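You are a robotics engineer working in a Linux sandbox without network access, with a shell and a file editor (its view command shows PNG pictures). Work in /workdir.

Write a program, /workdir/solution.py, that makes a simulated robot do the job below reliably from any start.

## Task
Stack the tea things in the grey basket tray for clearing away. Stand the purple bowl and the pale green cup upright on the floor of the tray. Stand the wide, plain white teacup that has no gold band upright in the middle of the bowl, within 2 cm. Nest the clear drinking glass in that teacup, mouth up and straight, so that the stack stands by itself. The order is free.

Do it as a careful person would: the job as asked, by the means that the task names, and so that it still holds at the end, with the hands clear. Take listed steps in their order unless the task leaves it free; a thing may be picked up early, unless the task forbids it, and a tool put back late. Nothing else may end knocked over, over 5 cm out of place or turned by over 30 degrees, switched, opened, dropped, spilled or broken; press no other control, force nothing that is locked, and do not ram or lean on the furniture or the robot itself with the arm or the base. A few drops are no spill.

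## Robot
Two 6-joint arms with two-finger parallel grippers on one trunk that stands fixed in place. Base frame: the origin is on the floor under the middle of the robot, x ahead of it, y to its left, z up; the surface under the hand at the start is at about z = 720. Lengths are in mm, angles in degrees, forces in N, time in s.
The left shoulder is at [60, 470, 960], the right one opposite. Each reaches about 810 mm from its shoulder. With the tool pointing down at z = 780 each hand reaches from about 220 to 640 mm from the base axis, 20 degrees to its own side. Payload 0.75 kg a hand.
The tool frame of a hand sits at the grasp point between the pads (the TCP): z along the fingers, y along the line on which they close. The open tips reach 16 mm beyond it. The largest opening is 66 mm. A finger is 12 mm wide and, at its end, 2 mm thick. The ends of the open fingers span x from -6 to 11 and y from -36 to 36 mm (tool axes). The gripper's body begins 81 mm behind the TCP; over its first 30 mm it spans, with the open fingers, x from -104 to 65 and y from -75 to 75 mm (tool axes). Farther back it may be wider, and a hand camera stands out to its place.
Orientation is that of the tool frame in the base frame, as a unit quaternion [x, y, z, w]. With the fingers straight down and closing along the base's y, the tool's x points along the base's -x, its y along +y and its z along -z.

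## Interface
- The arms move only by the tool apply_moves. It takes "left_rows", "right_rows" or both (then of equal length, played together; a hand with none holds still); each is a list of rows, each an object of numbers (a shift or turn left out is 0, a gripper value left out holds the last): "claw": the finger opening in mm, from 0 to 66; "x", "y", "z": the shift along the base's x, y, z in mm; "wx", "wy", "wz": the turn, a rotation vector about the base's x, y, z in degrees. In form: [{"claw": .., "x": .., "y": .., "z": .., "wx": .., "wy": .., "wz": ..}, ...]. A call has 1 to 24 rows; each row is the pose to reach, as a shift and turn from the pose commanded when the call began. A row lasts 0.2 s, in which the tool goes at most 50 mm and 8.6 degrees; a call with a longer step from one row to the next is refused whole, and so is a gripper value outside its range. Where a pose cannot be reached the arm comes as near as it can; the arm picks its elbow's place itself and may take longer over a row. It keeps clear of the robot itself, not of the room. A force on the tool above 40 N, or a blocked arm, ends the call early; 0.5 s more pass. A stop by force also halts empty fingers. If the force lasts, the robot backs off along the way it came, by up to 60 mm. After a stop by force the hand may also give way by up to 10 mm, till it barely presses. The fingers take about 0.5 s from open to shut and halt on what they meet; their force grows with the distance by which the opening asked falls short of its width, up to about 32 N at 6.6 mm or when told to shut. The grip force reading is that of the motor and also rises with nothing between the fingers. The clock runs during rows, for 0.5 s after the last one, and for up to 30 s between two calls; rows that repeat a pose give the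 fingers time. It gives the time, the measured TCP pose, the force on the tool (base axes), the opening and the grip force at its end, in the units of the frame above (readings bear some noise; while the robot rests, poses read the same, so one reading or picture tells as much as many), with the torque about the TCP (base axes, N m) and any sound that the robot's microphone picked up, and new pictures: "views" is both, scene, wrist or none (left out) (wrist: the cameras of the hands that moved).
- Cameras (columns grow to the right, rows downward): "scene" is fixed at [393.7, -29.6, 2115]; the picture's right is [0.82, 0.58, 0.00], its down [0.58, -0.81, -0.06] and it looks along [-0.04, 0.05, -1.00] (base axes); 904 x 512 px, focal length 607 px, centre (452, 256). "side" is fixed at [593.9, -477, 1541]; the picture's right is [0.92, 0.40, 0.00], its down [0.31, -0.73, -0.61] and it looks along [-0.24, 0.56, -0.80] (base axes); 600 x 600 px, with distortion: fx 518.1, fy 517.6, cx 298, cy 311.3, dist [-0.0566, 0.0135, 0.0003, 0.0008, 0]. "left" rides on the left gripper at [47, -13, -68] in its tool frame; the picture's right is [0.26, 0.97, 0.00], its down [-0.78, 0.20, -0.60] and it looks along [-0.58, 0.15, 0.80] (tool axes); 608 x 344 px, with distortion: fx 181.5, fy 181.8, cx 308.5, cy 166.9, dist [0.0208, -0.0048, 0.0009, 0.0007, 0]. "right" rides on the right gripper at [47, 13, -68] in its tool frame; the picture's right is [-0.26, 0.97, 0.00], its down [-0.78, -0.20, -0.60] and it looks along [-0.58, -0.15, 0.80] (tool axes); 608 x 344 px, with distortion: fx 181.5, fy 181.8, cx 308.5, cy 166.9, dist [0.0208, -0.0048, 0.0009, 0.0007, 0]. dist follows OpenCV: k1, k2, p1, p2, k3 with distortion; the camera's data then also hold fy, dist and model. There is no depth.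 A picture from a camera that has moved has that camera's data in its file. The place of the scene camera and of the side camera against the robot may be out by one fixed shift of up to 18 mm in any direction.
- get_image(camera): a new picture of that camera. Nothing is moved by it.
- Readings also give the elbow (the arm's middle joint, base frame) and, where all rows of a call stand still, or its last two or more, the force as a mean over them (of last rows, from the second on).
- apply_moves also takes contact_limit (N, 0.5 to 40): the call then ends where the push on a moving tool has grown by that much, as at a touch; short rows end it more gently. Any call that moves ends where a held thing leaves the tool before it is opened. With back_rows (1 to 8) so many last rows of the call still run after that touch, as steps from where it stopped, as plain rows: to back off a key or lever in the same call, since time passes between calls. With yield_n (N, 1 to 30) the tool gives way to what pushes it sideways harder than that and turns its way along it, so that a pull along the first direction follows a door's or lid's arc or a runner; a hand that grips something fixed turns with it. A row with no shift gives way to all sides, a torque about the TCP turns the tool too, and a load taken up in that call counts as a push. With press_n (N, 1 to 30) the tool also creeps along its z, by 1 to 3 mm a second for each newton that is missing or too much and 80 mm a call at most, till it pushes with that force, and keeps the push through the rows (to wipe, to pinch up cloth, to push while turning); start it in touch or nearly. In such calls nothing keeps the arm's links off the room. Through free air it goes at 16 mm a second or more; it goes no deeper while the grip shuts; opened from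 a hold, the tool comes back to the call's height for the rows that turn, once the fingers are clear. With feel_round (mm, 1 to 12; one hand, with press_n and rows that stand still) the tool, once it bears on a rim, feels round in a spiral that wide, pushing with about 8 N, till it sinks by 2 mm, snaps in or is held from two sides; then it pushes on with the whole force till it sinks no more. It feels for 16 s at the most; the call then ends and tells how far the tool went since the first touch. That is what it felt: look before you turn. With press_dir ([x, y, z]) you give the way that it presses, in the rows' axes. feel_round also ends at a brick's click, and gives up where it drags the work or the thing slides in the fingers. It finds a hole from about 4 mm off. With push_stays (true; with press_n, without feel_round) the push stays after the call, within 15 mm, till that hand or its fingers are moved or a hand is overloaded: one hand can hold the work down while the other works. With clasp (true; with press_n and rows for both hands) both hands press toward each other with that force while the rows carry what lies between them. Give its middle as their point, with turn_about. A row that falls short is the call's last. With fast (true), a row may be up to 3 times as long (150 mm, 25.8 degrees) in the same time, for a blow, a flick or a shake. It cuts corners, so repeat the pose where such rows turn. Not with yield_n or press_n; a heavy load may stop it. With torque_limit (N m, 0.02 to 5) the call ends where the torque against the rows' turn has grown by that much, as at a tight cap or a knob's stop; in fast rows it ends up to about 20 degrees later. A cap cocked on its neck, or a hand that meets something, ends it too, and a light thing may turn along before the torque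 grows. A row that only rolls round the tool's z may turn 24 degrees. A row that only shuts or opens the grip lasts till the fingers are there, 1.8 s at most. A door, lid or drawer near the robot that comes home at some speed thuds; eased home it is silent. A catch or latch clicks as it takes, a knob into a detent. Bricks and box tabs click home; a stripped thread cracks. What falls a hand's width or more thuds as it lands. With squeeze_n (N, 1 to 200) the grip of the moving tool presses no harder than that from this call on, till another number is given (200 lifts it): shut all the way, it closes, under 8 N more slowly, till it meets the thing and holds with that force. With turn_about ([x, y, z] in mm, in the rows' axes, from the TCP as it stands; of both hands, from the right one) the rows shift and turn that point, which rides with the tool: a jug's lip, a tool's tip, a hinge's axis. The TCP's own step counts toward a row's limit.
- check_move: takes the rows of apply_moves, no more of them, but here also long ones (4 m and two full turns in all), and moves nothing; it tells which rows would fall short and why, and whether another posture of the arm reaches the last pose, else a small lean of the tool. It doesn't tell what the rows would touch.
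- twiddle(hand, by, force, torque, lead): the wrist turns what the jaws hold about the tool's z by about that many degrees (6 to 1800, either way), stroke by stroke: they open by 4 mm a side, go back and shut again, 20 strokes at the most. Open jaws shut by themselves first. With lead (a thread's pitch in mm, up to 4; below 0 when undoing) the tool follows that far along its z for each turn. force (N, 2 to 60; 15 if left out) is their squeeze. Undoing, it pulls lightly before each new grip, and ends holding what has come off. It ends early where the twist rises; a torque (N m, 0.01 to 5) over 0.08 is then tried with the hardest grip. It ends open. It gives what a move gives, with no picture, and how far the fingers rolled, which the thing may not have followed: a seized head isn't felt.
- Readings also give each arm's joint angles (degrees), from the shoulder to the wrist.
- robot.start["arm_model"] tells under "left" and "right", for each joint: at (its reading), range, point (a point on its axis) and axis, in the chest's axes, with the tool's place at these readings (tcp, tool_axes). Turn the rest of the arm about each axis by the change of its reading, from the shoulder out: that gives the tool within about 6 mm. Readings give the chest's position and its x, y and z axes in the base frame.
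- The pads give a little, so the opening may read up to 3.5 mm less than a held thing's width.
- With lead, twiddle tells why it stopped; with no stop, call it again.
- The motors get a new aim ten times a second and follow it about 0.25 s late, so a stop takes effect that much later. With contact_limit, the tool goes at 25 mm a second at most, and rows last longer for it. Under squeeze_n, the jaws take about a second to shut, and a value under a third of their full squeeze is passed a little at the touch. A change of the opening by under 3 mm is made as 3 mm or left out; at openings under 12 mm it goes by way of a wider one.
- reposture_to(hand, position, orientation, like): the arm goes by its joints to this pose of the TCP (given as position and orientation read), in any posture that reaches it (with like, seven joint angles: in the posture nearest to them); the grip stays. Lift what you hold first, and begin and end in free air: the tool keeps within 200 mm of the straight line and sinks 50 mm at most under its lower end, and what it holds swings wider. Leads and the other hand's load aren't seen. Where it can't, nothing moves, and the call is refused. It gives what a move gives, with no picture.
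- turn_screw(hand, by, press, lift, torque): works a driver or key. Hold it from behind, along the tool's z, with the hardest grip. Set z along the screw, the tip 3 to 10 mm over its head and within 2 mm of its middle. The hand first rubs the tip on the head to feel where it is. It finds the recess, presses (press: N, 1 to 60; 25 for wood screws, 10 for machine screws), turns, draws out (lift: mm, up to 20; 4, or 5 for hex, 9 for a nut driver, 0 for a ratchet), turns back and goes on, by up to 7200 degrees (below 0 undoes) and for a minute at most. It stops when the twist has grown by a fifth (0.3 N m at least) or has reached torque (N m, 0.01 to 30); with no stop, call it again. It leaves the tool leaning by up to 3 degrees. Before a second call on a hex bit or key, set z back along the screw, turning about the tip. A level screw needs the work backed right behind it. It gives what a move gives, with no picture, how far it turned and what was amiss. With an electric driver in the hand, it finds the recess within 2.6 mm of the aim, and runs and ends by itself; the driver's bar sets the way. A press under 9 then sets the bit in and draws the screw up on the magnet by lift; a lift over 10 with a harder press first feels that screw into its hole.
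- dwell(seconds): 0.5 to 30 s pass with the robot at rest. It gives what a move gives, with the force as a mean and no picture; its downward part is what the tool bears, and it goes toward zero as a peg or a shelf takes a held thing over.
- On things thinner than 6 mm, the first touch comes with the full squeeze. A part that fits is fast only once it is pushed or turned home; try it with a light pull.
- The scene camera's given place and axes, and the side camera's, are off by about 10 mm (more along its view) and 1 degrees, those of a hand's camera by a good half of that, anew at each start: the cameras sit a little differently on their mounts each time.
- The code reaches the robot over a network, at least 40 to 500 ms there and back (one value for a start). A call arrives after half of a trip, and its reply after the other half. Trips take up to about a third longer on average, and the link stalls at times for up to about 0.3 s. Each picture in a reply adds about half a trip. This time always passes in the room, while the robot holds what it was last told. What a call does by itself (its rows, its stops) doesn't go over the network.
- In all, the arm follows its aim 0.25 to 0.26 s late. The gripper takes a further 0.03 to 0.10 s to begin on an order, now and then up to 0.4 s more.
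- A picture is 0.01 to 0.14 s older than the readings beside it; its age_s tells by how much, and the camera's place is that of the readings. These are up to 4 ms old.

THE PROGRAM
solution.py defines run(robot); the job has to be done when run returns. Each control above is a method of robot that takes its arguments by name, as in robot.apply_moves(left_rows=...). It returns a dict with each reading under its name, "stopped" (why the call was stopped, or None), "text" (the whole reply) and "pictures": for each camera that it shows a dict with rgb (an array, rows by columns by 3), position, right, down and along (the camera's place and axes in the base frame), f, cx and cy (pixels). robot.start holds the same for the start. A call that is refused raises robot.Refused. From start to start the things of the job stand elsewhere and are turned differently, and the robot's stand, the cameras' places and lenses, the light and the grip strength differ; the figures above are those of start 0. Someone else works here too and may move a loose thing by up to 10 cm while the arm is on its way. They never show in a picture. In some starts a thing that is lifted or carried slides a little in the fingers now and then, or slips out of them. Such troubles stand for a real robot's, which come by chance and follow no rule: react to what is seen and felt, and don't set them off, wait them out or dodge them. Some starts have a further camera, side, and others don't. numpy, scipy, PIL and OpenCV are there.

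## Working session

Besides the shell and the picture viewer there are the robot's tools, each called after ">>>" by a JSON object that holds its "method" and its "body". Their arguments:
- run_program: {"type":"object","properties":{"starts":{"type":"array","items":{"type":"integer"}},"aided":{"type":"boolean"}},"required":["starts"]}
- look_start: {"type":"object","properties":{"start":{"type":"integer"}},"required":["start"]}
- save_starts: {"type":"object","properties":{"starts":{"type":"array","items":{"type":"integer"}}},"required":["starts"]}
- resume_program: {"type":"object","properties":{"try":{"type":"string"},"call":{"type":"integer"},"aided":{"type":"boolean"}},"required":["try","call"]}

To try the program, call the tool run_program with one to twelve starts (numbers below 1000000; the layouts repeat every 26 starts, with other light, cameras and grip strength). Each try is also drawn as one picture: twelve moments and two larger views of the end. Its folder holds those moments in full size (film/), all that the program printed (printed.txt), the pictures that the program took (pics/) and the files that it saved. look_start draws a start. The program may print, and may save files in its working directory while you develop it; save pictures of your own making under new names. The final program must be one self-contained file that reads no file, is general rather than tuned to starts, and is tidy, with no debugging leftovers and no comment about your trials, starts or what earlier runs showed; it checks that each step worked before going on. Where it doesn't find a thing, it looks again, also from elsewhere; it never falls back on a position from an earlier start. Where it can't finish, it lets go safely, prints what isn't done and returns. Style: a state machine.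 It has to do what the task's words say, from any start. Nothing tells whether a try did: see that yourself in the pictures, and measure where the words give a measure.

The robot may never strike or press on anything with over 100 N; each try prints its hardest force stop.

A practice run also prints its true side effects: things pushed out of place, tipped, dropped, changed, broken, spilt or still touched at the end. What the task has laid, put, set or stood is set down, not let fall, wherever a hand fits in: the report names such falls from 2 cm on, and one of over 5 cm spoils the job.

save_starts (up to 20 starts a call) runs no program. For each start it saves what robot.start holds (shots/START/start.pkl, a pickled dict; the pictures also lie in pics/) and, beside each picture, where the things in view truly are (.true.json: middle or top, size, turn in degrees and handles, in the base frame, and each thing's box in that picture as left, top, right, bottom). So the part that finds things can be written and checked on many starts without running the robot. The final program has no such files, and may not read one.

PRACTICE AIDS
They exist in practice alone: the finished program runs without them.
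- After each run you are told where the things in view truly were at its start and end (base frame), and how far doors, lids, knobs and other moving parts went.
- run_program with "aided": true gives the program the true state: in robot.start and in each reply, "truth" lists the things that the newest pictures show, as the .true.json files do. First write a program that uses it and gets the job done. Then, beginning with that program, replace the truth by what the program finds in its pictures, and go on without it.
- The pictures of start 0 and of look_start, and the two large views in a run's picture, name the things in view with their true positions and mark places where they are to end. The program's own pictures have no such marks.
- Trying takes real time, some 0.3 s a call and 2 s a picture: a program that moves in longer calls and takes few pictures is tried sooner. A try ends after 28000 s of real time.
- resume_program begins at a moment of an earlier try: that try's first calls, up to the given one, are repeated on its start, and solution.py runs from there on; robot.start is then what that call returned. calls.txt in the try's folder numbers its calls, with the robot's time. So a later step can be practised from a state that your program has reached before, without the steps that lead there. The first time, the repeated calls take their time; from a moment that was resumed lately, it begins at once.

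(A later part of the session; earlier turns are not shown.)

View /workdir/runs/047_start207/film.png

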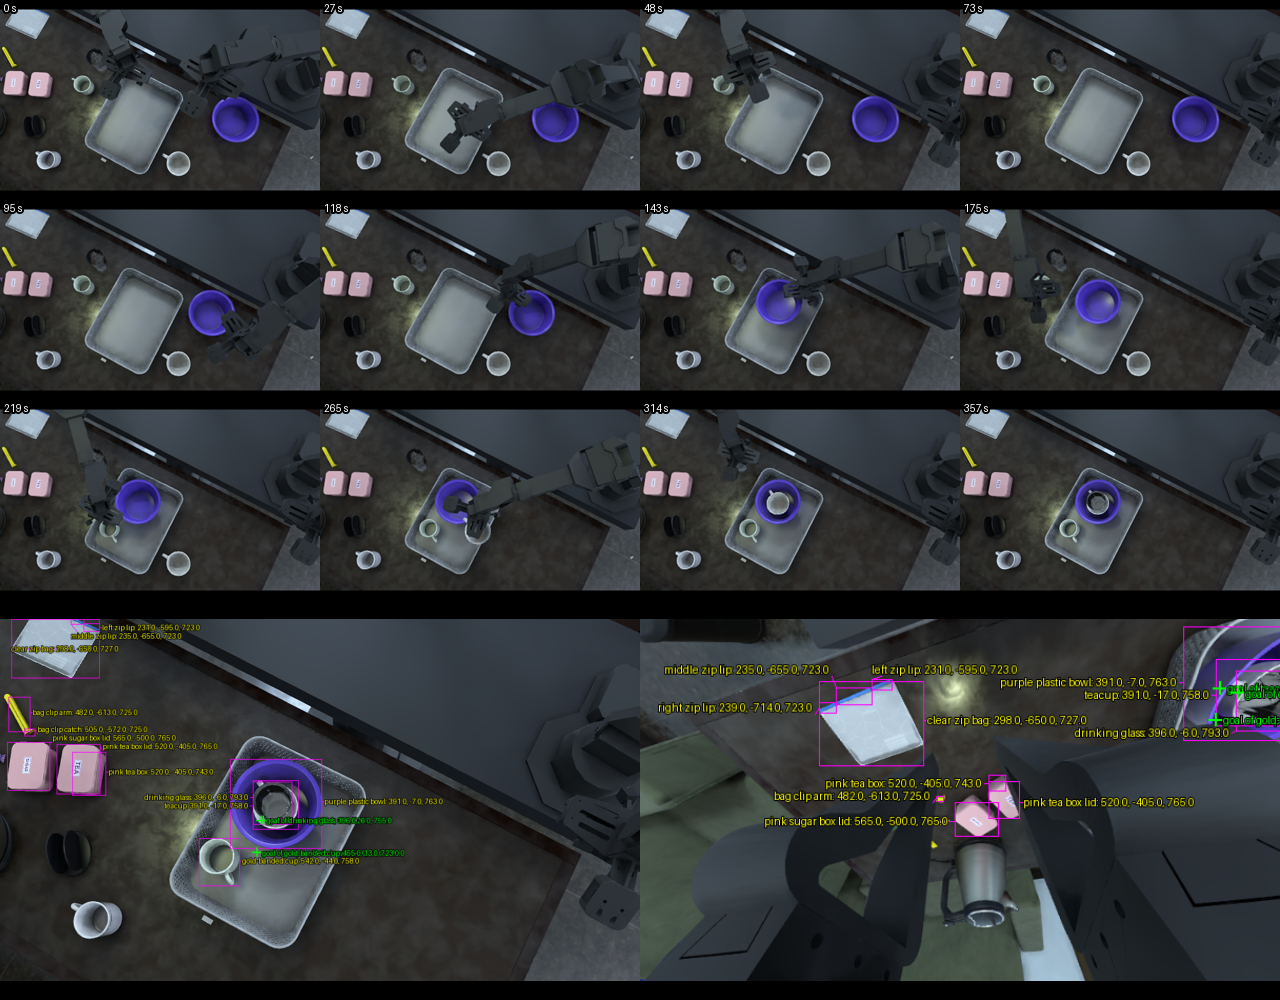

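```bash
cd /workdir && cp -r src old/src_047 && cp solution.py old/solution_047.py && sed -n 1,520p solution.py
```

```text
"""Stack the tea things in the tray.

Each vessel is found by its rim, fitted to the pictures' edges, pinched by its wall and set down under
the eye of the hand's camera. The same fits tell how far the arms' readings and the cameras are out.
Lengths are in mm and angles in degrees.
"""
from functools import lru_cache, partial
from itertools import product

import cv2
import numpy as np
from scipy.ndimage import map_coordinates, maximum_filter
from scipy.spatial.distance import cdist
from scipy.spatial.transform import Rotation

RAD = np.pi / 180
UP = np.array([0.0, 0.0, 1.0])
DOWN = np.diag([-1.0, 1.0, -1.0])
TABLE_Z = 720.0
CLEAR_Z = 885.0
HANDS = {"left": 1, "right": -1}


class Trouble(Exception):
    """A step has not worked."""


# ---------------------------------------------------------------- geometry

def turn(vector):
    """Rotation matrix of a rotation vector in degrees."""
    return cv2.Rodrigues(np.asarray(vector, float) * RAD)[0]


def turn_of(matrix):
    return Rotation.from_matrix(matrix).as_rotvec(degrees=True)


def unit(v):
    return v / (np.linalg.norm(v, axis=-1, keepdims=True) + 1e-12)


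def heading(degrees):
    return np.array([np.cos(degrees * RAD), np.sin(degrees * RAD), 0.0])


def bearing(v):
    return np.arctan2(v[1], v[0]) / RAD


def wrap(degrees):
    return (degrees + 180.0) % 360.0 - 180.0


def between(a, b, count):
    share = np.linspace(0, 1, count).reshape((-1,) + (1,) * np.ndim(a))
    return a + share * (b - a)


def squared(matrix):
    """The rotation nearest to a matrix of rounded axes."""
    u, _, vt = np.linalg.svd(matrix)
    return u @ vt


class Pose:
    """A rigid placement: p is its origin, the columns of R are its axes."""

    def __init__(self, p, R=None):
        self.p = np.array(p, float)
        self.R = np.eye(3) if R is None else np.array(R, float)

    @classmethod
    def of(cls, numbers):
        """From x, y, z, lean about x, lean about y and yaw."""
        return cls(numbers[:3], turn([numbers[3], numbers[4], 0]) @ turn(UP * numbers[5]))

    def numbers(self):
        return np.r_[self.p, self.lean()[:2], bearing(self.upright().R[:, 0])]

    def rates(self):
        """The shift and the turn that go with each of this pose's numbers, as columns."""
        numbers = self.numbers()
        return np.transpose([self.error_to(Pose.of(numbers + step / 10)) * 10 for step in np.eye(6)])

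    def lean(self):
        """The rotation vector that takes the vertical to this pose's z."""
        return unit(np.cross(UP, self.R[:, 2])) * np.arccos(np.clip(self.R[2, 2], -1, 1)) / RAD

    def tilt(self):
        return np.linalg.norm(self.lean())

    def upright(self):
        return Pose(self.p, turn(-self.lean()) @ self.R)

    def __matmul__(self, other):
        return Pose(self.p + self.R @ other.p, self.R @ other.R)

    def inverse(self):
        return Pose(-self.R.T @ self.p, self.R.T)

    def out(self, points):
        return points @ self.R.T + self.p

    def into(self, points):
        return (points - self.p) @ self.R

    def shifted(self, shift):
        return Pose(self.p + shift, self.R)

    def at_height(self, z):
        return Pose([self.p[0], self.p[1], z], self.R)

    def error_to(self, other):
        """The shift and the turn that take this pose to another."""
        return np.r_[other.p - self.p, turn_of(other.R @ self.R.T)]


class Chain:
    """The kinematics of one arm, from the robot's own arm model."""

    def __init__(self, model, chest):
        self.used = [i for i, axis in enumerate(model["axis"]) if np.linalg.norm(axis) > 0.5]
        self.at = np.array(model["at"])[self.used]
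        self.range = np.array(model["range"])[self.used]
        self.points = chest.out(np.array(model["point"])[self.used])
        self.axes = unit(np.array(model["axis"])[self.used]) @ chest.R.T
        self.tool = chest @ Pose(model["tcp"], squared(np.array(model["tool_axes"]).T))
        self.shoulder, elbow, wrist = self.points[[1, 2, 4]]
        self.reach = np.linalg.norm(elbow - self.shoulder) + np.linalg.norm(wrist - elbow)
        self.wrist = self.tool.into(wrist)

    def forward(self, joints):
        """The tool's pose, and its shift and turn for each degree of each joint."""
        R, t, points, axes = np.eye(3), np.zeros(3), [], []
        for point, axis, angle in zip(self.points, self.axes, joints - self.at):
            points.append(R @ point + t)
            axes.append(R @ axis)
            step = turn(axis * angle)
            t, R = t + R @ (point - step @ point), R @ step
        tool = Pose(t, R) @ self.tool
        return tool, np.hstack([np.cross(axes, tool.p - points) * RAD, axes]).T

    def inverse(self, pose):
        """The joints that reach a pose with the elbow up, or None."""
        if np.linalg.norm(pose.out(self.wrist) - self.shoulder) > self.reach:
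            return None
        joints = self.at.copy()
        for free in (5, 6):
            for _ in range(25):
                tool, jacobian = self.forward(joints)
                error = tool.error_to(pose)
                if free == 5:
                    error[3:] = np.cross(tool.R[:, 2], pose.R[:, 2]) / RAD
                    jacobian[3:] -= np.outer(tool.R[:, 2], tool.R[:, 2] @ jacobian[3:])
                if np.abs(error).max() < (1.0 if free == 5 else 0.02):
                    break
                step = np.linalg.lstsq(jacobian[:, :free], error, rcond=1e-4)[0]
                joints[:free] += step * min(1.0, 30 / np.abs(step).max())
            else:
                return None
            if free == 5:
                joints[5] += turn_of(pose.R @ tool.R.T) @ self.forward(joints)[1][3:, 5]
        return wrap(joints)

    def follow(self, joints, poses):
        """The joints along a way of poses that starts near the given joints."""
        track = []
        for pose in poses:
            for _ in range(2):
                tool, jacobian = self.forward(joints)
                joints = joints + np.clip(np.linalg.lstsq(jacobian, tool.error_to(pose), rcond=1e-3)[0], -15, 15)
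            track.append(joints)
        return np.array(track)


# ------------------------------------------------------------------ shapes

class Shape:
    """An open vessel: rings of (radius, height) from the rim down, round a point or a rectangle.

    seat: how high over its foot a thing stands in it. handle: how far its handle reaches along its x.
    pinch: the radius and the lean of its wall at the rim, and how deep the fingers take it.
    looks: the lowest and highest contrast to what is round it, greenness and blueness.
    lying: its tilt when it has fallen over. waist: a height at which it fits between the open fingers.
    """

    STEPS = 72

    def __init__(self, label, rings, seat=0, core=(0, 0), handle=0, flange=0, channel="light",
                 pinch=None, looks=None, lying=None, waist=None):
        self.label, self.seat, self.handle, self.flange = label, seat, handle, flange
        self.channel, self.pinch, self.looks, self.lying, self.waist = channel, pinch, looks, lying, waist
        self.rings, self.core = np.array(rings, float), np.array(core, float)
        self.radius, self.height = self.rings[0]
        self.clear = channel == "clear"
        self.least_support = 0.42 if self.clear else 0.5
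        self.points = np.vstack([self.ring(*ring) for ring in self.rings])
        self.bulk = np.vstack([self.ring(0.6 * self.radius_at(height), height, 5)
                               for height in np.linspace(10, self.height - 10, 4)])
        corners = self.rings - [1.5, 0]
        if flange:
            corners = np.insert(corners, 1, corners[0] - [flange, 0], 0)
        self.profile = between(corners[:-1], corners[1:], 24).reshape(-1, 2)
        arc = np.linspace(-100, 100, 14 if handle else 0) * RAD
        self.handle_points = np.c_[self.radius + (handle - self.radius - 3) * np.cos(arc), 0 * arc,
                                   self.height - 24 + 18 * np.sin(arc)]

    def ring(self, radius, height, steps=STEPS):
        angles = (np.arange(steps) + 0.5) * 2 * np.pi / steps
        spokes = np.c_[np.cos(angles), np.sin(angles)]
        return np.c_[spokes * radius + np.sign(spokes) * self.core, np.full(steps, height)]

    def spread(self, points):
        """How far points in the shape's own frame lie from its axis or core; below 0 within the core."""
        beyond = np.abs(points[..., :2]) - self.core
        return np.linalg.norm(np.maximum(beyond, 0), axis=-1) + np.minimum(beyond.max(-1), 0)

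    def middle(self, pose):
        return pose.out(UP * self.height / 2)

    def radius_at(self, height):
        return np.interp(height, self.rings[::-1, 1], self.rings[::-1, 0])

    def laid(self, point, way):
        """Its pose on its side, with its middle over a point of the table and its mouth pointing that way."""
        axes = turn(heading(way + 90) * self.lying)
        points = self.points @ axes.T
        return Pose(np.r_[point[:2] - points[:, :2].mean(0), TABLE_Z - points[:, 2].min()], axes)

    def gap(self, points, wall=True):
        """The least room between points in the shape's own frame and its wall or handle."""
        near = points[(points[:, 2] < self.height + 20) & (self.spread(points) < self.radius + 50)]
        gaps = [20.0]
        if len(near) and wall:
            gaps.append(cdist(np.c_[self.spread(near), near[:, 2]], self.profile).min() - 1.5)
        if len(near) and self.handle:
            gaps.append(cdist(near, self.handle_points).min() - 5)
        return min(gaps)

    def grip(self, azimuth, flip, pitch, share):
        """The tool's pose in the shape's own frame with the wall between the fingers, by a share of the depth."""
        radius, lean, depth = self.pinch
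        spoke = heading(azimuth)
        axes = turn(np.cross(UP, spoke) * lean) @ turn(UP * (azimuth - 90 * flip)) @ DOWN @ turn([0, pitch, 0])
        down_wall = -(UP + spoke * np.tan(lean * RAD)) * depth * share
        return Pose(spoke * radius + UP * self.height + down_wall, axes) @ Pose([-FINGER_MIDDLE, 0, 0])

    def across(self, pose, flip, pitch, roll):
        """The tool's pose with the fingers either side of the vessel's waist, as it lies."""
        axes = turn(UP * (bearing(pose.R[:, 2]) + 90 + 90 * flip)) @ DOWN @ turn([roll, 0, 0])
        return Pose(pose.out(UP * self.waist), axes @ turn([0, pitch, 0])) @ Pose([-FINGER_MIDDLE, 0, 0])


def fallen(pose):
    return pose.tilt() > 25


SHAPES = {
    "tray": Shape("grey tray", [(39, 67.5), (23, 3)], seat=3, core=(97, 137.3), channel="pale"),
    "bowl": Shape("purple bowl", [(88, 78), (62.8, 0)], seat=4, flange=7, channel="purple",
                  pinch=(82.4, 17, 18), looks=[(-9, 9), (-9, -0.1), (0.3, 9)]),
    "teacup": Shape("white teacup", [(44, 61), (41.6, 40), (38.8, 25), (30.4, 12), (22.6, 0)], seat=10,
                    handle=69, lying=58, pinch=(42, 8, 16), looks=[(0, 9), (-0.1, 0.05), (-0.2, 0.15)]),
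    "cup": Shape("pale green cup", [(33.7, 69.5), (31.6, 8), (24.6, 0)], handle=62, lying=88, waist=13,
                 pinch=(31.7, 1, 18), looks=[(-0.2, 9), (0.05, 0.2), (-0.35, 0)]),
    "glass": Shape("drinking glass", [(35.8, 107.7), (27.3, 0)], channel="clear", lying=85, waist=26,
                   pinch=(34, 4.5, 22), looks=[(-0.8, 0.75), (-0.15, 0.15), (-0.3, 0.3)]),
}

# One finger, as x, distance outward from its pad, and z: its two convex parts and its tip's outline.
FINGER = [
    np.array([(7, 0, 16), (7, 3, 16), (-2, 0, 16), (-2, 3, 16),
              (19, 4, -38), (19, 25, -38), (-21, 4, -38), (-21, 22, -38)], float),
    np.array([(20, 4, -36), (20, 24, -36), (27, 6, -48), (27, 27, -48), (22, 7, -62), (22, 27, -62),
              (-21, 4, -38), (-30, 7, -62), (-30, 27, -62)], float),
]
FINGER_TIP = np.array([(14.4, 18.5, -20), (7.1, 3.2, 16), (7.1, 0, 16), (-2.2, 0, 16), (-15.2, 3.5, -20)])
FINGER_MIDDLE = 2.4
HAND_CAMERA = np.array([47.0, 0.0, -68.0])
BODY = np.array([(x, y, -81) for x in (-104, 65) for y in (-75, 75)], float)


def on_finger(points, opening, side):
    return (points + [0, opening / 2, 0]) * [1, side, 1]


def hull_points(corners):
    first, second = np.triu_indices(len(corners), 1)
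    return between(corners[first], corners[second], 10).reshape(-1, 3)


@lru_cache(maxsize=None)
def hand_points(opening):
    """Points all over the fingers, the camera and the front of the gripper's body."""
    camera = np.array([(x, y, -55) for x in (30, 70) for y in (-35, 35)], float)
    fingers = [on_finger(hull_points(part), opening, side) for part in FINGER for side in (-1, 1)]
    return np.vstack(fingers + [hull_points(camera), hull_points(BODY)])


# ------------------------------------------------------------------ vision

class Belief:
    """One Gaussian over named blocks of unknowns: mounts, joint offsets and the things' poses."""

    def __init__(self):
        self.mean, self.cov, self.slot = np.zeros(0), np.zeros((0, 0)), {}

    def __getitem__(self, name):
        return self.mean[self.slot[name]]

    def set(self, name, mean, sigma):
        if name not in self.slot:
            self.slot[name] = slice(len(self.mean), len(self.mean) + len(sigma))
            self.mean = np.pad(self.mean, (0, len(sigma)))
            self.cov = np.pad(self.cov, (0, len(sigma)))
        slot = self.slot[name]
        self.mean[slot] = mean
        self.cov[slot, :] = self.cov[:, slot] = 0
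        self.loosen(name, sigma)

    def loosen(self, name, sigma):
        """Add doubt: one sigma for each unknown, or a matrix whose columns are independent errors."""
        root = np.diag(sigma) if np.ndim(sigma) == 1 else sigma
        self.cov[self.slot[name], self.slot[name]] += root @ root.T

    def save(self):
        return self.mean.copy(), self.cov.copy()

    def restore(self, saved):
        self.mean, self.cov = saved[0].copy(), saved[1].copy()


class View:
    """One picture and the camera that took it."""

    def __init__(self, name, picture):
        self.name = name
        rgb = picture["rgb"].astype(np.float32)
        self.size = np.array(rgb.shape[1::-1])
        self.focal = np.array([picture["f"], picture.get("fy", picture["f"])])
        self.centre = np.array([picture["cx"], picture["cy"]])
        self.dist = np.array(picture.get("dist", np.zeros(5)), float)
        axes = np.array([picture["right"], picture["down"], picture["along"]], float).T
        self.given = self.pose = Pose(picture["position"], squared(axes))
        self.hidden = np.zeros(rgb.shape[:2], np.uint8)
        self.rgb = cv2.GaussianBlur(rgb, (0, 0), 0.7)
        light, purple = self.rgb.mean(2), self.rgb[..., 2] - self.rgb[..., 1]
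        self.channels = {"light": self.rgb[..., 1], "purple": purple + 0.15 * light, "dark": -light,
                         "clear": 100 * np.log(light + 20), "pale": 60 * np.log(light + 20)}

    def place(self, belief):
        """Put the camera where the belief has it; gives its shift and turn for each unknown."""
        error = belief[self.name]
        self.pose = Pose(self.given.p + error[:3], turn(error[3:]) @ self.given.R)
        jacobian = np.zeros((6, len(belief.mean)))
        jacobian[:, belief.slot[self.name]] = np.eye(6)
        return jacobian

    def project(self, points):
        local = self.pose.into(points)
        depth = np.maximum(local[..., 2], np.hypot(local[..., 0], local[..., 1]) / 5 + 1e-3)
        x, y = local[..., 0] / depth, local[..., 1] / depth
        k1, k2, p1, p2, _ = self.dist
        r2 = np.minimum(x * x + y * y, 5.0)
        gain = 1 + k1 * r2 + k2 * r2 * r2
        bent = np.stack([x * gain + 2 * p1 * x * y + p2 * (r2 + 2 * x * x),
                         y * gain + 2 * p2 * x * y + p1 * (r2 + 2 * y * y)], -1)
        return bent * self.focal + self.centre

    def shows(self, pixels):
        inside = ((pixels > 3) & (pixels < self.size - 4)).all(-1)
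        index = np.where(inside[..., None], pixels + 0.5, 0).astype(int)
        return inside & (self.hidden[index[..., 1], index[..., 0]] == 0)

    def sample(self, image, pixels):
        return map_coordinates(image, [pixels[..., 1], pixels[..., 0]], order=1, mode="nearest")

    def scale(self, point):
        """Pixels for each mm at a point."""
        return self.focal[0] / np.linalg.norm(point - self.pose.p)

    def overlooks(self, points):
        """Which points the camera looks down on steeply enough to make out a rim."""
        rays = self.pose.p - points
        return np.linalg.norm(rays[..., :2], axis=-1) < 1.45 * rays[..., 2]

    def colours(self, points):
        """The logarithms of the colours at those of the points that are in view, darkest first."""
        pixels = self.project(points)
        columns, rows = (pixels[self.shows(pixels)] + 0.5).astype(int).T
        colours = np.log(self.rgb[rows, columns] + 5)
        return colours[np.argsort(colours.sum(1))]


class HandView(View):
    """A picture from a hand's camera, whose place follows from the arm's joints."""

    def __init__(self, arm, picture):
        super().__init__(arm.name, picture)
        self.arm, self.joints, self.opening = arm, arm.joints(), arm.opening()
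        self.mount = arm.chain.forward(self.joints)[0].inverse() @ self.given

    def place(self, belief):
        self.tool, moves = self.arm.true_pose(self.joints)
        error = belief[self.name + " mount"]
        self.pose = self.tool @ Pose(self.mount.p + error[:3], turn(error[3:]) @ self.mount.R)
        lever = lever_arm(self.pose.p - self.tool.p)
        jacobian = np.zeros((6, len(belief.mean)))
        jacobian[:, belief.slot[self.name + " joints"]] = lever @ moves
        jacobian[:, belief.slot[self.name + " play"]] = lever
        jacobian[:, belief.slot[self.name + " mount"]] = np.kron(np.eye(2), self.tool.R)
        return jacobian

    def finger_points(self, points, side):
        return self.tool.out(on_finger(points, self.opening, side))

    def hide_fingers(self, margin):
        self.hidden[:] = 0
        for side, part in product((-1, 1), FINGER):
            points = self.finger_points(hull_points(part), side)
            pixels = self.project(points[self.pose.into(points)[:, 2] > 0]).astype(np.int32)
            cv2.fillConvexPoly(self.hidden, cv2.convexHull(pixels), 1)
        self.hidden = cv2.dilate(self.hidden, np.ones((2 * margin + 1,) * 2, np.uint8))


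def lever_arm(offset):
    """What a body's shift and turn at one point come to at a point that lies offset from it."""
    lever = np.eye(6)
    lever[:3, 3:] = np.cross(np.eye(3), offset).T * RAD
    return lever


class Edges:
    """Points on a model's outline as one camera should see them, with their outward normals."""

    SPACING = 4.0

    def __init__(self, view, channel, starts, ends, keep=None, reach=np.inf):
        self.view, self.channel, self.reach = view, channel, reach
        counts = np.maximum(1, np.linalg.norm(ends - starts, axis=1).astype(int))
        segment = np.repeat(np.arange(len(counts)), counts)
        share = np.concatenate([(np.arange(n) + 0.5) / n for n in counts])
        along = (ends - starts)[segment]
        points = starts[segment] + along * share[:, None]
        pixels = view.project(points)
        strides = np.minimum(np.linalg.norm(np.diff(pixels, axis=0), axis=1), self.SPACING)
        chosen = np.r_[True, np.diff(np.r_[0, np.cumsum(strides)] // self.SPACING) > 0]
        chosen &= view.shows(pixels)
        if keep is not None and chosen.any():
            chosen[chosen] = keep(points[chosen])
        self.points, self.pixels = points[chosen], pixels[chosen]
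        self.tangents = unit(view.project(self.points + 0.2 * unit(along[chosen])) - self.pixels)
        self.normals = np.c_[-self.tangents[:, 1], self.tangents[:, 0]]
        self.slopes = np.stack([view.project(self.points + 0.1 * step) - self.pixels
                                for step in np.eye(3)], -1) * 10

    def flow(self, centre):
        """Each point's way in the picture for a shift of the model and a turn about a centre."""
        turning = np.cross((self.points - centre)[:, None], self.slopes) * RAD
        return np.concatenate([self.slopes, turning], -1)

    def find(self, reach):
        """For each point the best falling edge along its normal: offset in pixels and strength.

        In the clear channel an edge may fall or rise.
        """
        reach = min(reach, self.reach)
        steps = np.arange(-reach - 1.5, reach + 1.6, 0.5)
        pixels = self.pixels[:, None] + self.normals[:, None] * steps[:, None]
        image = self.view.channels[self.channel]
        values = sum(self.view.sample(image, pixels + self.tangents[:, None] * aside)
                     for aside in (-1.5, 0, 1.5)) / 3
        fall, steps = (values[:, :-4] - values[:, 4:]) / 2, steps[3:-3]
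        if self.channel == "clear":
            fall = np.abs(fall)
        before, here, after = fall[:, :-2], fall[:, 1:-1], fall[:, 2:]
        peaks = np.where((here >= before) & (here > after), here, 0)
        best = np.argmax(np.sqrt(np.maximum(peaks, 0)) * np.exp(-0.6 * (steps / reach) ** 2), 1)
        rows = np.arange(len(best))
        before, here, after = before[rows, best], here[rows, best], after[rows, best]
        finer = 0.25 * (after - before) / np.maximum(2 * here - before - after, 1e-3)
        return steps[best] + np.clip(finer, -0.5, 0.5), peaks[rows, best]


def blocked(eye, points, shape, pose, margin=2.5):
    """Which of the points the wall of another vessel hides from the eye."""
    eye, points = pose.into(eye), pose.into(points)
    low = np.clip(points[:, 2], 0, None)
    heights = between(np.full(len(points), shape.height + margin), low, 6)
    rays = eye + (points - eye) * ((heights - eye[2]) / (points[:, 2] - eye[2]))[..., None]
    gaps = shape.spread(rays) - shape.radius_at(heights)
    return (low < shape.height + margin) & (gaps.min(0) < margin) & (gaps.max(0) > -margin)


def outline(view, channel, shape, pose, others):
    """The silhouette of a vessel, without what other vessels hide and without its handle.

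    Seen into its mouth, a clear vessel shows both edges of its rim all round as well.
    They are sought close by, to tell them apart.
    """
    rimmed = shape.clear and (not fallen(pose) or unit(pose.into(view.pose.p) - UP * shape.height)[2] > 0.5)
    points = pose.out(shape.points)
    depth = np.maximum(view.pose.p[2] - points[:, 2:], 1.0)
    plan = 1000 * (points[:, :2] - view.pose.p[:2]) / depth
    first = cv2.convexHull(plan.astype(np.float32), returnPoints=False)[:, 0]
    second = np.roll(first, -1)
    wanted = np.ones(len(first), bool)
    if shape.flange:
        wanted = first // shape.STEPS == second // shape.STEPS
    rims = []
    if rimmed:
        wanted = np.maximum(first, second) >= shape.STEPS
        rims = [pose.out(shape.ring(shape.radius - wall, shape.height)) for wall in (0, 2.5)]
    starts = np.vstack([points[first[wanted]]] + rims)
    ends = np.vstack([points[second[wanted]]] + [np.roll(rim, -1, 0) for rim in rims])

    def keep(candidates):
        seen = np.ones(len(candidates), bool)
        for other in others:
```

```bash
cd /workdir && sed -n 520,1010p solution.py
```

```text
        for other in others:
            seen &= ~blocked(view.pose.p, candidates, *other)
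        if shape.handle:
            gaps = cdist(view.project(candidates), view.project(pose.out(shape.handle_points))).min(1)
            seen &= gaps > 6 * view.scale(pose.p)
        return seen

    return Edges(view, channel, starts, ends, keep, 3 if rimmed else np.inf)


class Sighting:
    """What one fit made of one model: its points in view, and the share that lie on an edge."""

    def __init__(self, edges):
        offsets, strengths = edges.find(3)
        self.count = len(offsets)
        self.support = np.mean((np.abs(offsets) < 1.3) & (strengths > 3)) if self.count else 0.0

    def good(self, support):
        return self.count >= 12 and self.support >= support


def fit(belief, models, noise=1.5, tries=1):
    """Move the belief till the models lie on the picture's edges; gives a Sighting for each.

    models() gives, for the belief as it stands, a dict of (edges, flow), flow being each point's way
    in the picture for each unknown. A wide search may land on wrong edges, so the best of the tries is kept.
    """
    (prior, cov), information = belief.save(), np.linalg.inv(belief.cov)
    random, most, best = np.random.default_rng(0), -1, None
    for _ in range(tries):
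        search(belief, models, prior, information, random)
        settle(belief, models, prior, information, noise)
        supports = [Sighting(edges).support for edges, _ in models().values()]
        if sum(supports) > most:
            most, best = sum(supports), belief.save()
        if min(supports, default=1) > 0.92:
            break
        belief.restore((best[0] + np.linalg.cholesky(cov) @ random.standard_normal(len(prior)), cov))
    belief.restore(best)
    return {name: Sighting(edges) for name, (edges, _) in models().items()}


def settle(belief, models, prior, information, noise):
    """Pull the models onto the edges near them, by least squares."""
    for reach in (7, 5, 3, 2, 2):
        normal, pull = information.copy(), information @ (prior - belief.mean)
        for edges, flow in models().values():
            offsets, strengths = edges.find(reach)
            rows = np.einsum("nk,nkj->nj", edges.normals, flow)
            weights = np.clip(strengths / 6 - 0.3, 0, 1) / (1 + (offsets / (0.3 * reach)) ** 2) / noise ** 2
            normal += rows.T @ (rows * weights[:, None])
            pull += rows.T @ (weights * offsets)
        belief.mean += np.linalg.solve(normal, pull)
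    cov = np.linalg.inv(normal)
    belief.cov = (cov + cov.T) / 2


def search(belief, models, prior, information, random):
    """Draw guesses from the belief, ever closer round the best one, to land near the right edges."""
    root = np.linalg.cholesky(belief.cov)
    scale = 1.2
    while True:
        parts = [(edges, flow[::3] @ root) for edges, flow in models().values() if len(flow)]
        if not parts:
            return
        doubt = scale * max(np.median(np.linalg.norm(flow, axis=(1, 2))) for _, flow in parts)
        if doubt < 1.8:
            return
        flows = np.vstack([flow.reshape(-1, len(prior)) for _, flow in parts])
        _, sizes, ways = np.linalg.svd(flows, full_matrices=False)
        ways = ways[sizes > 1e-2 * sizes[0]]
        draws = scale * random.standard_normal((1500, len(ways))) @ ways
        draws[0] = 0
        off = belief.mean - prior + draws @ root.T
        score = -0.5 * np.einsum("ki,ki->k", off @ information, off)
        blur = float(np.clip(doubt / 5, 1.2, 5))
        for edges, flow in parts:
            pixels = edges.pixels[::3] + np.einsum("nij,kj->kni", flow, draws, optimize=True)
            score += edge_evidence(edges.view, edges.channel, pixels, edges.normals[::3], blur).sum(1)
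        belief.mean += root @ draws[np.argmax(score)]
        scale *= 0.55


def edge_evidence(view, channel, pixels, normals, blur):
    """From -1 to 1, how much the picture has an edge across each normal within about blur pixels."""
    image = view.channels[channel]
    if channel != "clear":
        smooth, step = cv2.GaussianBlur(image, (0, 0), blur), normals * blur
        return np.clip((view.sample(smooth, pixels - step) - view.sample(smooth, pixels + step)) / 25, -0.3, 1)
    down, right = np.gradient(image)
    doubled = (right + 1j * down) ** 2 / (right ** 2 + down ** 2 + 16)
    wanted = (normals[:, 0] + 1j * normals[:, 1]) ** 2
    return 1.5 * sum(view.sample(cv2.GaussianBlur(part(doubled), (0, 0), 0.7 * blur), pixels) * part(wanted)
                     for part in (np.real, np.imag))


# --------------------------------------------------------- table-wide scan

PITCH = 2.5
GRID = np.stack(np.meshgrid(np.arange(150, 860, PITCH), np.arange(-620, 620, PITCH), indexing="ij"), -1)


def plan_edges(view, z):
    """A picture laid flat on the level z: its edges as doubled angles, and where it shows anything."""
    level = np.dstack([GRID, np.full(GRID.shape[:2], z)])
    pixels = view.project(level).astype(np.float32)
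    plan = cv2.remap(np.log(view.rgb + 15), pixels, None, cv2.INTER_LINEAR)
    slope = np.gradient(plan, axis=0) + 1j * np.gradient(plan, axis=1)
    field = (slope ** 2).mean(2) / ((np.abs(slope) ** 2).mean(2) + 0.04 ** 2)
    shown = view.shows(pixels) & view.overlooks(level)
    return field * shown, shown


def rim_stencil(shape, yaw):
    """The edges that a vessel's rim should make in such a plan."""
    cells = int((np.linalg.norm(shape.core) + shape.radius) / PITCH) + 3
    steps = np.arange(-cells, cells + 1) * PITCH
    own = (steps[:, None] + 1j * steps) * np.exp(-1j * yaw * RAD)
    spoke = (own.real - np.clip(own.real, -shape.core[0], shape.core[0])
             + 1j * (own.imag - np.clip(own.imag, -shape.core[1], shape.core[1])))
    weight = np.exp(-0.5 * ((np.abs(spoke) - shape.radius + 1) / 1.8) ** 2)
    return weight / weight.sum() * np.exp(2j * (np.angle(spoke) + yaw * RAD))


def correlate(image, stencil):
    return cv2.filter2D(image.astype(np.float32), -1, stencil, borderType=cv2.BORDER_CONSTANT)


def scan(views, shape, count):
    """The likeliest places of a vessel's rim over the whole table, as (score, pose)."""
    plans = [plan_edges(view, TABLE_Z + shape.height) for view in views]
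    yaws = np.arange(0, 180, 3) if shape.core.any() else [0]
    scores = []
    for yaw in yaws:
        stencil = rim_stencil(shape, yaw)
        matches = [correlate(field.real, stencil.real) + correlate(field.imag, stencil.imag)
                   for field, _ in plans]
        seen = correlate(sum(shown for _, shown in plans), np.abs(stencil))
        scores.append(sum(0.3 * match + 0.7 * maximum_filter(match, 3) for match in matches) / (seen + 0.3))
    best, turned = np.max(scores, 0), np.argmax(scores, 0)
    peaks = np.argwhere((best == maximum_filter(best, 13)) & (best > 0.1))
    peaks = sorted(map(tuple, peaks), key=lambda cell: -best[cell])[:count]
    return [(best[cell], Pose(np.r_[GRID[cell], TABLE_Z], turn(UP * yaws[turned[cell]]))) for cell in peaks]


def scan_fallen(views, shape, centre, doubt, count):
    """The likeliest poses of a vessel that lies on its side near a point.

    doubt tells what speaks against the vessel's filling each set of points.
    """
    shifts, found = np.array(list(product(range(-150, 151, 6), range(-150, 151, 6), [0])), float), []
    for way in range(0, 360, 12):
        pose = shape.laid(centre, way)
        scores = -doubt(pose.out(shape.bulk) + shifts[:, None])
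        for view in views:
            edges = outline(view, shape.channel, shape, pose, [])
            some = slice(None, None, len(edges.points) // 30 + 1)
            pixels = view.project(edges.points[some] + shifts[:, None])
            evidence = edge_evidence(view, shape.channel, pixels, edges.normals[some], 2) * view.shows(pixels)
            scores += evidence.sum(1) / (evidence.shape[1] + 3) / len(views)
        found.append((scores.max(), pose.shifted(shifts[np.argmax(scores)])))
    return [pose for _, pose in sorted(found, key=lambda entry: -entry[0])[:count]]


def with_handle(views, shape, pose):
    """A vessel's pose, spun about its axis to where a handle stands out light beside it."""
    options = [pose @ Pose(np.zeros(3), turn(UP * yaw)) for yaw in range(0, 360, 4)]
    points = np.array([option.out(shape.handle_points[1:-1]) for option in options])
    total, count = 0, 8
    for view in views:
        body = np.zeros_like(view.hidden)
        cv2.fillConvexPoly(body, cv2.convexHull(view.project(pose.out(shape.points)).astype(np.int32)), 1)
        pixels = view.project(points)
        aside = unit(np.gradient(pixels, axis=1))[..., ::-1] * [-1, 1] * 12 * view.scale(pose.p)
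        rails = np.array([pixels, pixels - aside, pixels + aside])
        free = view.shows(rails).all(0) & (view.sample(cv2.dilate(body, None), pixels) == 0)
        light = view.sample(view.channels["clear"], rails)
        total += (np.clip((light[0] - light[1:].max(0)) / 25, -0.3, 1) * free).sum(1)
        count += free.sum(1)
    return options[np.argmax(total / count - (points[..., 2].min(1) < TABLE_Z - 5))]


# -------------------------------------------------------------------- arms

class Arm:
    """One arm. Its poses are true ones: the readings corrected by what the pictures have shown.

    A soft joint sags under the weight that it bears and trails by its friction, so commands lead by both.
    SAG and DRAG are in degrees for each mm by which a degree of the joint lifts the tool.
    """

    SAG = np.array([0, 0.17, 0.06, 0, 0, 0])
    DRAG = np.array([0, 0.115, 0, 0, 0, 0])
    FRICTION = np.array([0.18, 0.2, 0.43, 0.13, 0.2, 0.17])
    LONGEST_CALL = 21

    def __init__(self, world, name):
        self.world, self.belief, self.name = world, world.belief, name
        start = world.reply
        chest = Pose(start["chest position"], squared(np.array(start["chest axes"]).T))
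        self.chain = Chain(start["arm_model"][name], chest)
        self.rest = Pose([270, 450 * HANDS[name], 1040], DOWN)
        self.trend = np.zeros(6)

    def forget(self):
        self.belief.set(self.name + " joints", 0, [1.2, 0.8, 1, 3, 2.5, 3])
        self.belief.set(self.name + " mount", 0, [5, 5, 4, 0.5, 0.5, 0.3])
        self.forget_play()

    def forget_play(self):
        self.belief.set(self.name + " play", 0, [1, 1, 1, 0.2, 0.2, 0.2])

    def joints(self):
        return np.array(self.world.reply[self.name + "_joint angles"])[self.chain.used]

    def opening(self):
        return self.world.reply[self.name + "_grip_width"]

    def upward_force(self):
        return self.world.reply[self.name + "_wrist_force"][2]

    def true_pose(self, joints):
        tool, moves = self.chain.forward(joints + self.belief[self.name + " joints"])
        play = self.belief[self.name + " play"]
        return Pose(tool.p + play[:3], turn(play[3:]) @ tool.R), moves

    def pose(self):
        return self.true_pose(self.joints())[0]

    def joints_for(self, pose):
        """The readings at which the tool is truly at the pose, or None."""
        play = self.belief[self.name + " play"]
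        joints = self.chain.inverse(Pose(pose.p - play[:3], turn(-play[3:]) @ pose.R))
        return None if joints is None else joints - self.belief[self.name + " joints"]

    def distance(self, points):
        """How far points lie from the shoulder, seen from above."""
        return np.linalg.norm((points - self.chain.shoulder)[..., :2], axis=-1)

    def strain(self, pose):
        """How awkward a pose is: near full stretch, folded tight, the wrist straight or the hand spun far."""
        joints = self.joints_for(pose)
        low, high = self.chain.range.T
        if joints is None or (joints < low + 8).any() or (joints > high - 8).any():
            return np.inf
        _, _, elbow, _, wrist, spin = joints
        if elbow < 32 or wrist < 15:
            return np.inf
        return (max(0, 60 - elbow, 2 * (elbow - 113), 35 - wrist) / 10) ** 2 + (spin / 130) ** 4

    def way(self, pose, about):
        """The joints along a move.

        A point that rides with the tool goes straight, unless that would stretch or cramp the arm on the way.
        """
        now, goal = self.joints(), self.joints_for(pose)
        if goal is None:
            raise Trouble("a pose is out of the %s arm's reach" % self.name)
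        here, moves = self.chain.forward(now)
        start, end = here @ Pose(about), self.chain.forward(goal)[0] @ Pose(about)
        change = Pose(end.p - start.p, end.R @ start.R.T).numbers()
        spin = (goal - now)[[0, 5]] @ moves[5, [0, 5]]
        change[5] = spin + wrap(change[5] - spin)
        count = 2 + int(max(np.linalg.norm(change[:3]) / 12, np.abs(goal - now).max() / 3))
        steps = map(Pose.of, between(np.zeros(6), change, count))
        track = self.chain.follow(now, [Pose(start.p + step.p, step.R @ start.R) @ Pose(-about) for step in steps])
        elbow, wrist = track[:, 2], track[:, 4]
        cramp = np.max([50 - elbow, elbow - 130, 25 - wrist, 0 * wrist], 0)
        if cramp.max() > max(cramp[0], cramp[-1]) + 3 or np.abs(track[-1] - goal).max() > 3:
            return between(now, goal, count)
        return track

    def legs(self, way, speed):
        """The joints for each row along a way, in eased legs of one call each."""
        poses = [self.chain.forward(joints)[0] for joints in way]
        steps = np.array([before.error_to(after) for before, after in zip(poses, poses[1:])])
        rows = np.max([np.linalg.norm(steps[:, :3], axis=1) / speed,
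                       np.linalg.norm(steps[:, 3:], axis=1) / min(6, speed / 2.5),
                       np.abs(np.diff(way[:, 3:5], axis=0)).sum(1) / 6], 0)
        passed = np.r_[0, np.cumsum(rows + 1e-6)]
        count = int(1.5 * passed[-1] / self.LONGEST_CALL) + 1
        eased = np.linspace(0, 1, max(2, int(1.5 * passed[-1] / count) + 1) + 1)
        eased -= 0.5 * np.sin(2 * np.pi * eased) / (2 * np.pi)
        return [np.transpose([np.interp((leg + eased) / count * passed[-1], passed, joint) for joint in way.T])
                for leg in range(count)]

    def command(self, joints):
        """The pose to command for the arm to stand at these readings, given each joint's last way."""
        lift = self.chain.forward(joints)[1][2]
        lead = self.SAG * lift + self.trend * (self.FRICTION + self.DRAG * np.abs(lift))
        return self.chain.forward(joints + lead)[0]

    def move(self, pose, speed=30, claw=None, about=np.zeros(3)):
        """Go to a pose at about speed mm a row. Gives why the arm was stopped, or None."""
        for track in self.legs(self.way(pose, about), speed):
            start, steps = self.command(self.joints()), []
            moving = np.ptp(track, axis=0) > 0.12
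            for row, joints in enumerate(track):
                ahead = track[min(row + 3, len(track) - 1)] - joints
                wanted = np.where(moving & (np.abs(ahead) > 0.02), np.sign(ahead), self.trend)
                self.trend += np.clip(wanted - self.trend, -0.7, 0.7) if row else wanted - self.trend
                steps.append(start.error_to(self.command(joints)))
            stopped = self.play(steps + steps[-1:], claw)
            if stopped:
                return stopped
        return None

    def play(self, steps, claw=None):
        rows = [dict(zip(("x", "y", "z", "wx", "wy", "wz"), map(float, step))) for step in steps]
        if claw is not None:
            rows = [dict(row, claw=float(claw)) for row in rows]
        reply = self.world.robot.apply_moves(**{self.name + "_rows": rows})
        self.world.reply = self.world.robot.dwell(seconds=0.5) if reply["stopped"] else reply
        return reply["stopped"]

    def go(self, pose, speed=30, within=np.inf, **options):
        """Move through free air, then take up what the soft joints have left undone."""
        for _ in range(3):
            stopped = self.move(pose, speed, **options)
            if stopped:
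                raise Trouble("the %s arm was stopped: %s" % (self.name, stopped))
            if self.miss(pose) < within:
                break

    def miss(self, pose):
        return np.linalg.norm(self.pose().error_to(pose) * [1, 1, 0.5, 1.5, 1.5, 0.5])

    def grip(self, claw):
        self.play([np.zeros(6)] * 3, claw)

    def withdraw(self, pose, speed):
        """Go to a pose, or as near to it as the arm gets without stretching out."""
        way = self.chain.shoulder - pose.out(self.chain.wrist)
        self.go(pose.shifted(unit(way) * max(0, np.linalg.norm(way) - 0.97 * self.chain.reach)), speed)

    def back_off(self, distance):
        self.withdraw(self.pose() @ Pose(-UP * distance), 8)

    def rise(self):
        if self.pose().p[2] < CLEAR_Z - 10:
            self.withdraw(self.pose().at_height(CLEAR_Z), 20)

    def parked(self):
        return np.linalg.norm(self.pose().p - self.rest.p) < 60

    def park(self):
        if not self.parked():
            self.rise()
            self.go(self.rest)

    def lookout(self, point, height, spin=0, pitch=0):
        """A pose from which the hand's camera has a point in clear view from that far above."""
        way = bearing(point - self.chain.shoulder)
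        axes = turn(UP * (way + spin * HANDS[self.name])) @ turn([0, pitch, 0]) @ DOWN
        gaze = axes @ [-0.33, 0, 0.94]
        pose = Pose(point + gaze * height / gaze[2] - axes @ HAND_CAMERA, axes)
        shifts = [heading(way) * distance for distance in np.arange(-200, 201, 20)]
        return min((pose.shifted(shift) for shift in shifts),
                   key=lambda option: self.strain(option) + (np.linalg.norm(option.p - pose.p) / 55) ** 2)


# ------------------------------------------------------------------- world

STANDING = np.array([0.3, 0.3, 0.3, 0.1, 0.1, 0.3])
STAND_CORNER = np.array([175.0, 850.0])
REACH = 690.0


class World:
    """Where the cameras, the hands and the things are, kept up to date from pictures.

    homes: where each thing stood when it was first taken up. last_held: where the hand last had it.
    latest: the fixed cameras' newest pictures. backdrops: those from before each thing was first taken up.
    mistaken: where things were sought in vain. tried: where the fingers have set out to take a thing.
    """

    def __init__(self, robot):
        self.robot, self.reply, self.belief = robot, robot.start, Belief()
        self.fixed = [name for name in ("scene", "side") if name in robot.start["pictures"]]
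        self.arms = {name: Arm(self, name) for name in HANDS}
        self.known, self.grey = set(), {}
        self.homes, self.last_held, self.mistaken, self.tried = {}, {}, [], []
        self.latest, self.backdrops = {}, {}
        self.forget()

    def forget(self):
        self.known.clear()
        self.grey.clear()
        for name in self.fixed:
            self.belief.set(name, 0, [10, 10, 14, 0.8, 0.8, 0.8])
        for name in SHAPES:
            self.belief.set(name, 0, STANDING)
        for arm in self.arms.values():
            arm.forget()

    def pose(self, name):
        return Pose.of(self.belief[name])

    def put(self, name, pose, sigma=0):
        self.belief.set(name, pose.numbers(), np.maximum(STANDING, sigma))
        self.known.add(name)

    def loosen(self, name, distance):
        self.belief.loosen(name, np.array([1, 1, 0, 0, 0, 0.2]) * distance)

    def put_loosely(self, name, pose, centre, errors):
        """Take a pose that may be out by the columns of errors: shifts, and turns about a centre."""
        self.put(name, pose)
        self.belief.loosen(name, np.linalg.solve(pose.rates(), lever_arm(pose.p - centre) @ errors))

    def put_found(self, name, pose):
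        """Take a pose that a search has given.

        A thing that has been handled may have come to lean, and a fallen one may lie on its handle.
        """
        if fallen(pose):
            prop = 4 if SHAPES[name].handle else 0.5
            self.put_loosely(name, pose, SHAPES[name].middle(pose), np.diag([6, 6, prop, 2 * prop, 2 * prop, 8]))
        else:
            self.put(name, pose, [4, 4, 2, 5, 5, 0] if name in self.last_held else [3, 3, 0, 0, 0, 1.5])

    def others(self, *names):
        return [(SHAPES[other], self.pose(other)) for other in sorted(self.known - set(names))]

    def inside(self, point, name):
        shape = SHAPES[name]
        return name in self.known and shape.spread(self.pose(name).into(point)) < shape.radius

    def view(self, camera):
        picture = self.robot.get_image(camera=camera)["pictures"][camera]
        if camera not in self.arms:
            view = self.latest[camera] = View(camera, picture)
            view.place(self.belief)
            return view
        self.arms[camera].forget_play()
        view = HandView(self.arms[camera], picture)
        view.place(self.belief)
        view.hide_fingers(5)
        return view

    def edges(self, view, name):
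        """A thing's outline; over the pale tray a pale cup may be lighter or darker than its ground."""
        shape, pose = SHAPES[name], self.pose(name)
        channel = "clear" if shape.handle and self.inside(pose.p, "tray") else shape.channel
        return outline(view, channel, shape, pose, self.others(name))

    def refine(self, views, names, camera_free=True, tries=1):
        """Fit the named things, and with them the cameras, to pictures. Gives a Sighting for each pair."""
        def models():
            parts = {}
            for view, name in product(views, names):
                camera, pose, edges = view.place(self.belief), self.pose(name), self.edges(view, name)
                flow = -edges.flow(view.pose.p) @ camera * camera_free
                telling = [1, 1, 1, 1, 1, SHAPES[name].core.any()]
                flow[..., self.belief.slot[name]] = edges.flow(pose.p) @ pose.rates() * telling
                parts[view, name] = edges, flow
            return parts

        return fit(self.belief, models, tries=tries)

    def observe(self, view, names):
        """Refine, leaving out each thing that does not lie on the edges. Gives the things confirmed."""
        names = [name for name in names if name in self.known]
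        while names:
            saved = self.belief.save()
            sightings = self.refine([view], names)
            margins = {name: sighting.support - SHAPES[name].least_support
                       for (_, name), sighting in sightings.items() if sighting.count}
            if min(margins.values(), default=0) >= 0:
                return {name for name in names if sightings[view, name].good(0)}
            self.belief.restore(saved)
            view.place(self.belief)
            names.remove(min(margins, key=margins.get))
        return set()

    def fit_tray(self, view):
        """Find how far a camera is out from where it sees the tray; nearly all of the outline has to fit."""
        saved = self.belief.save()
        found = self.refine([view], ["tray"], tries=10)[view, "tray"].good(0.82)
        if found:
            self.note_grey(view)
        else:
            self.belief.restore(saved)
        return found

    def fit_fingers(self, view):
        """Find the hand camera's mount from where it sees its own open fingers."""
        def models():
            camera, parts = view.place(self.belief), {}
            mount = self.belief.slot[view.name + " mount"]
```

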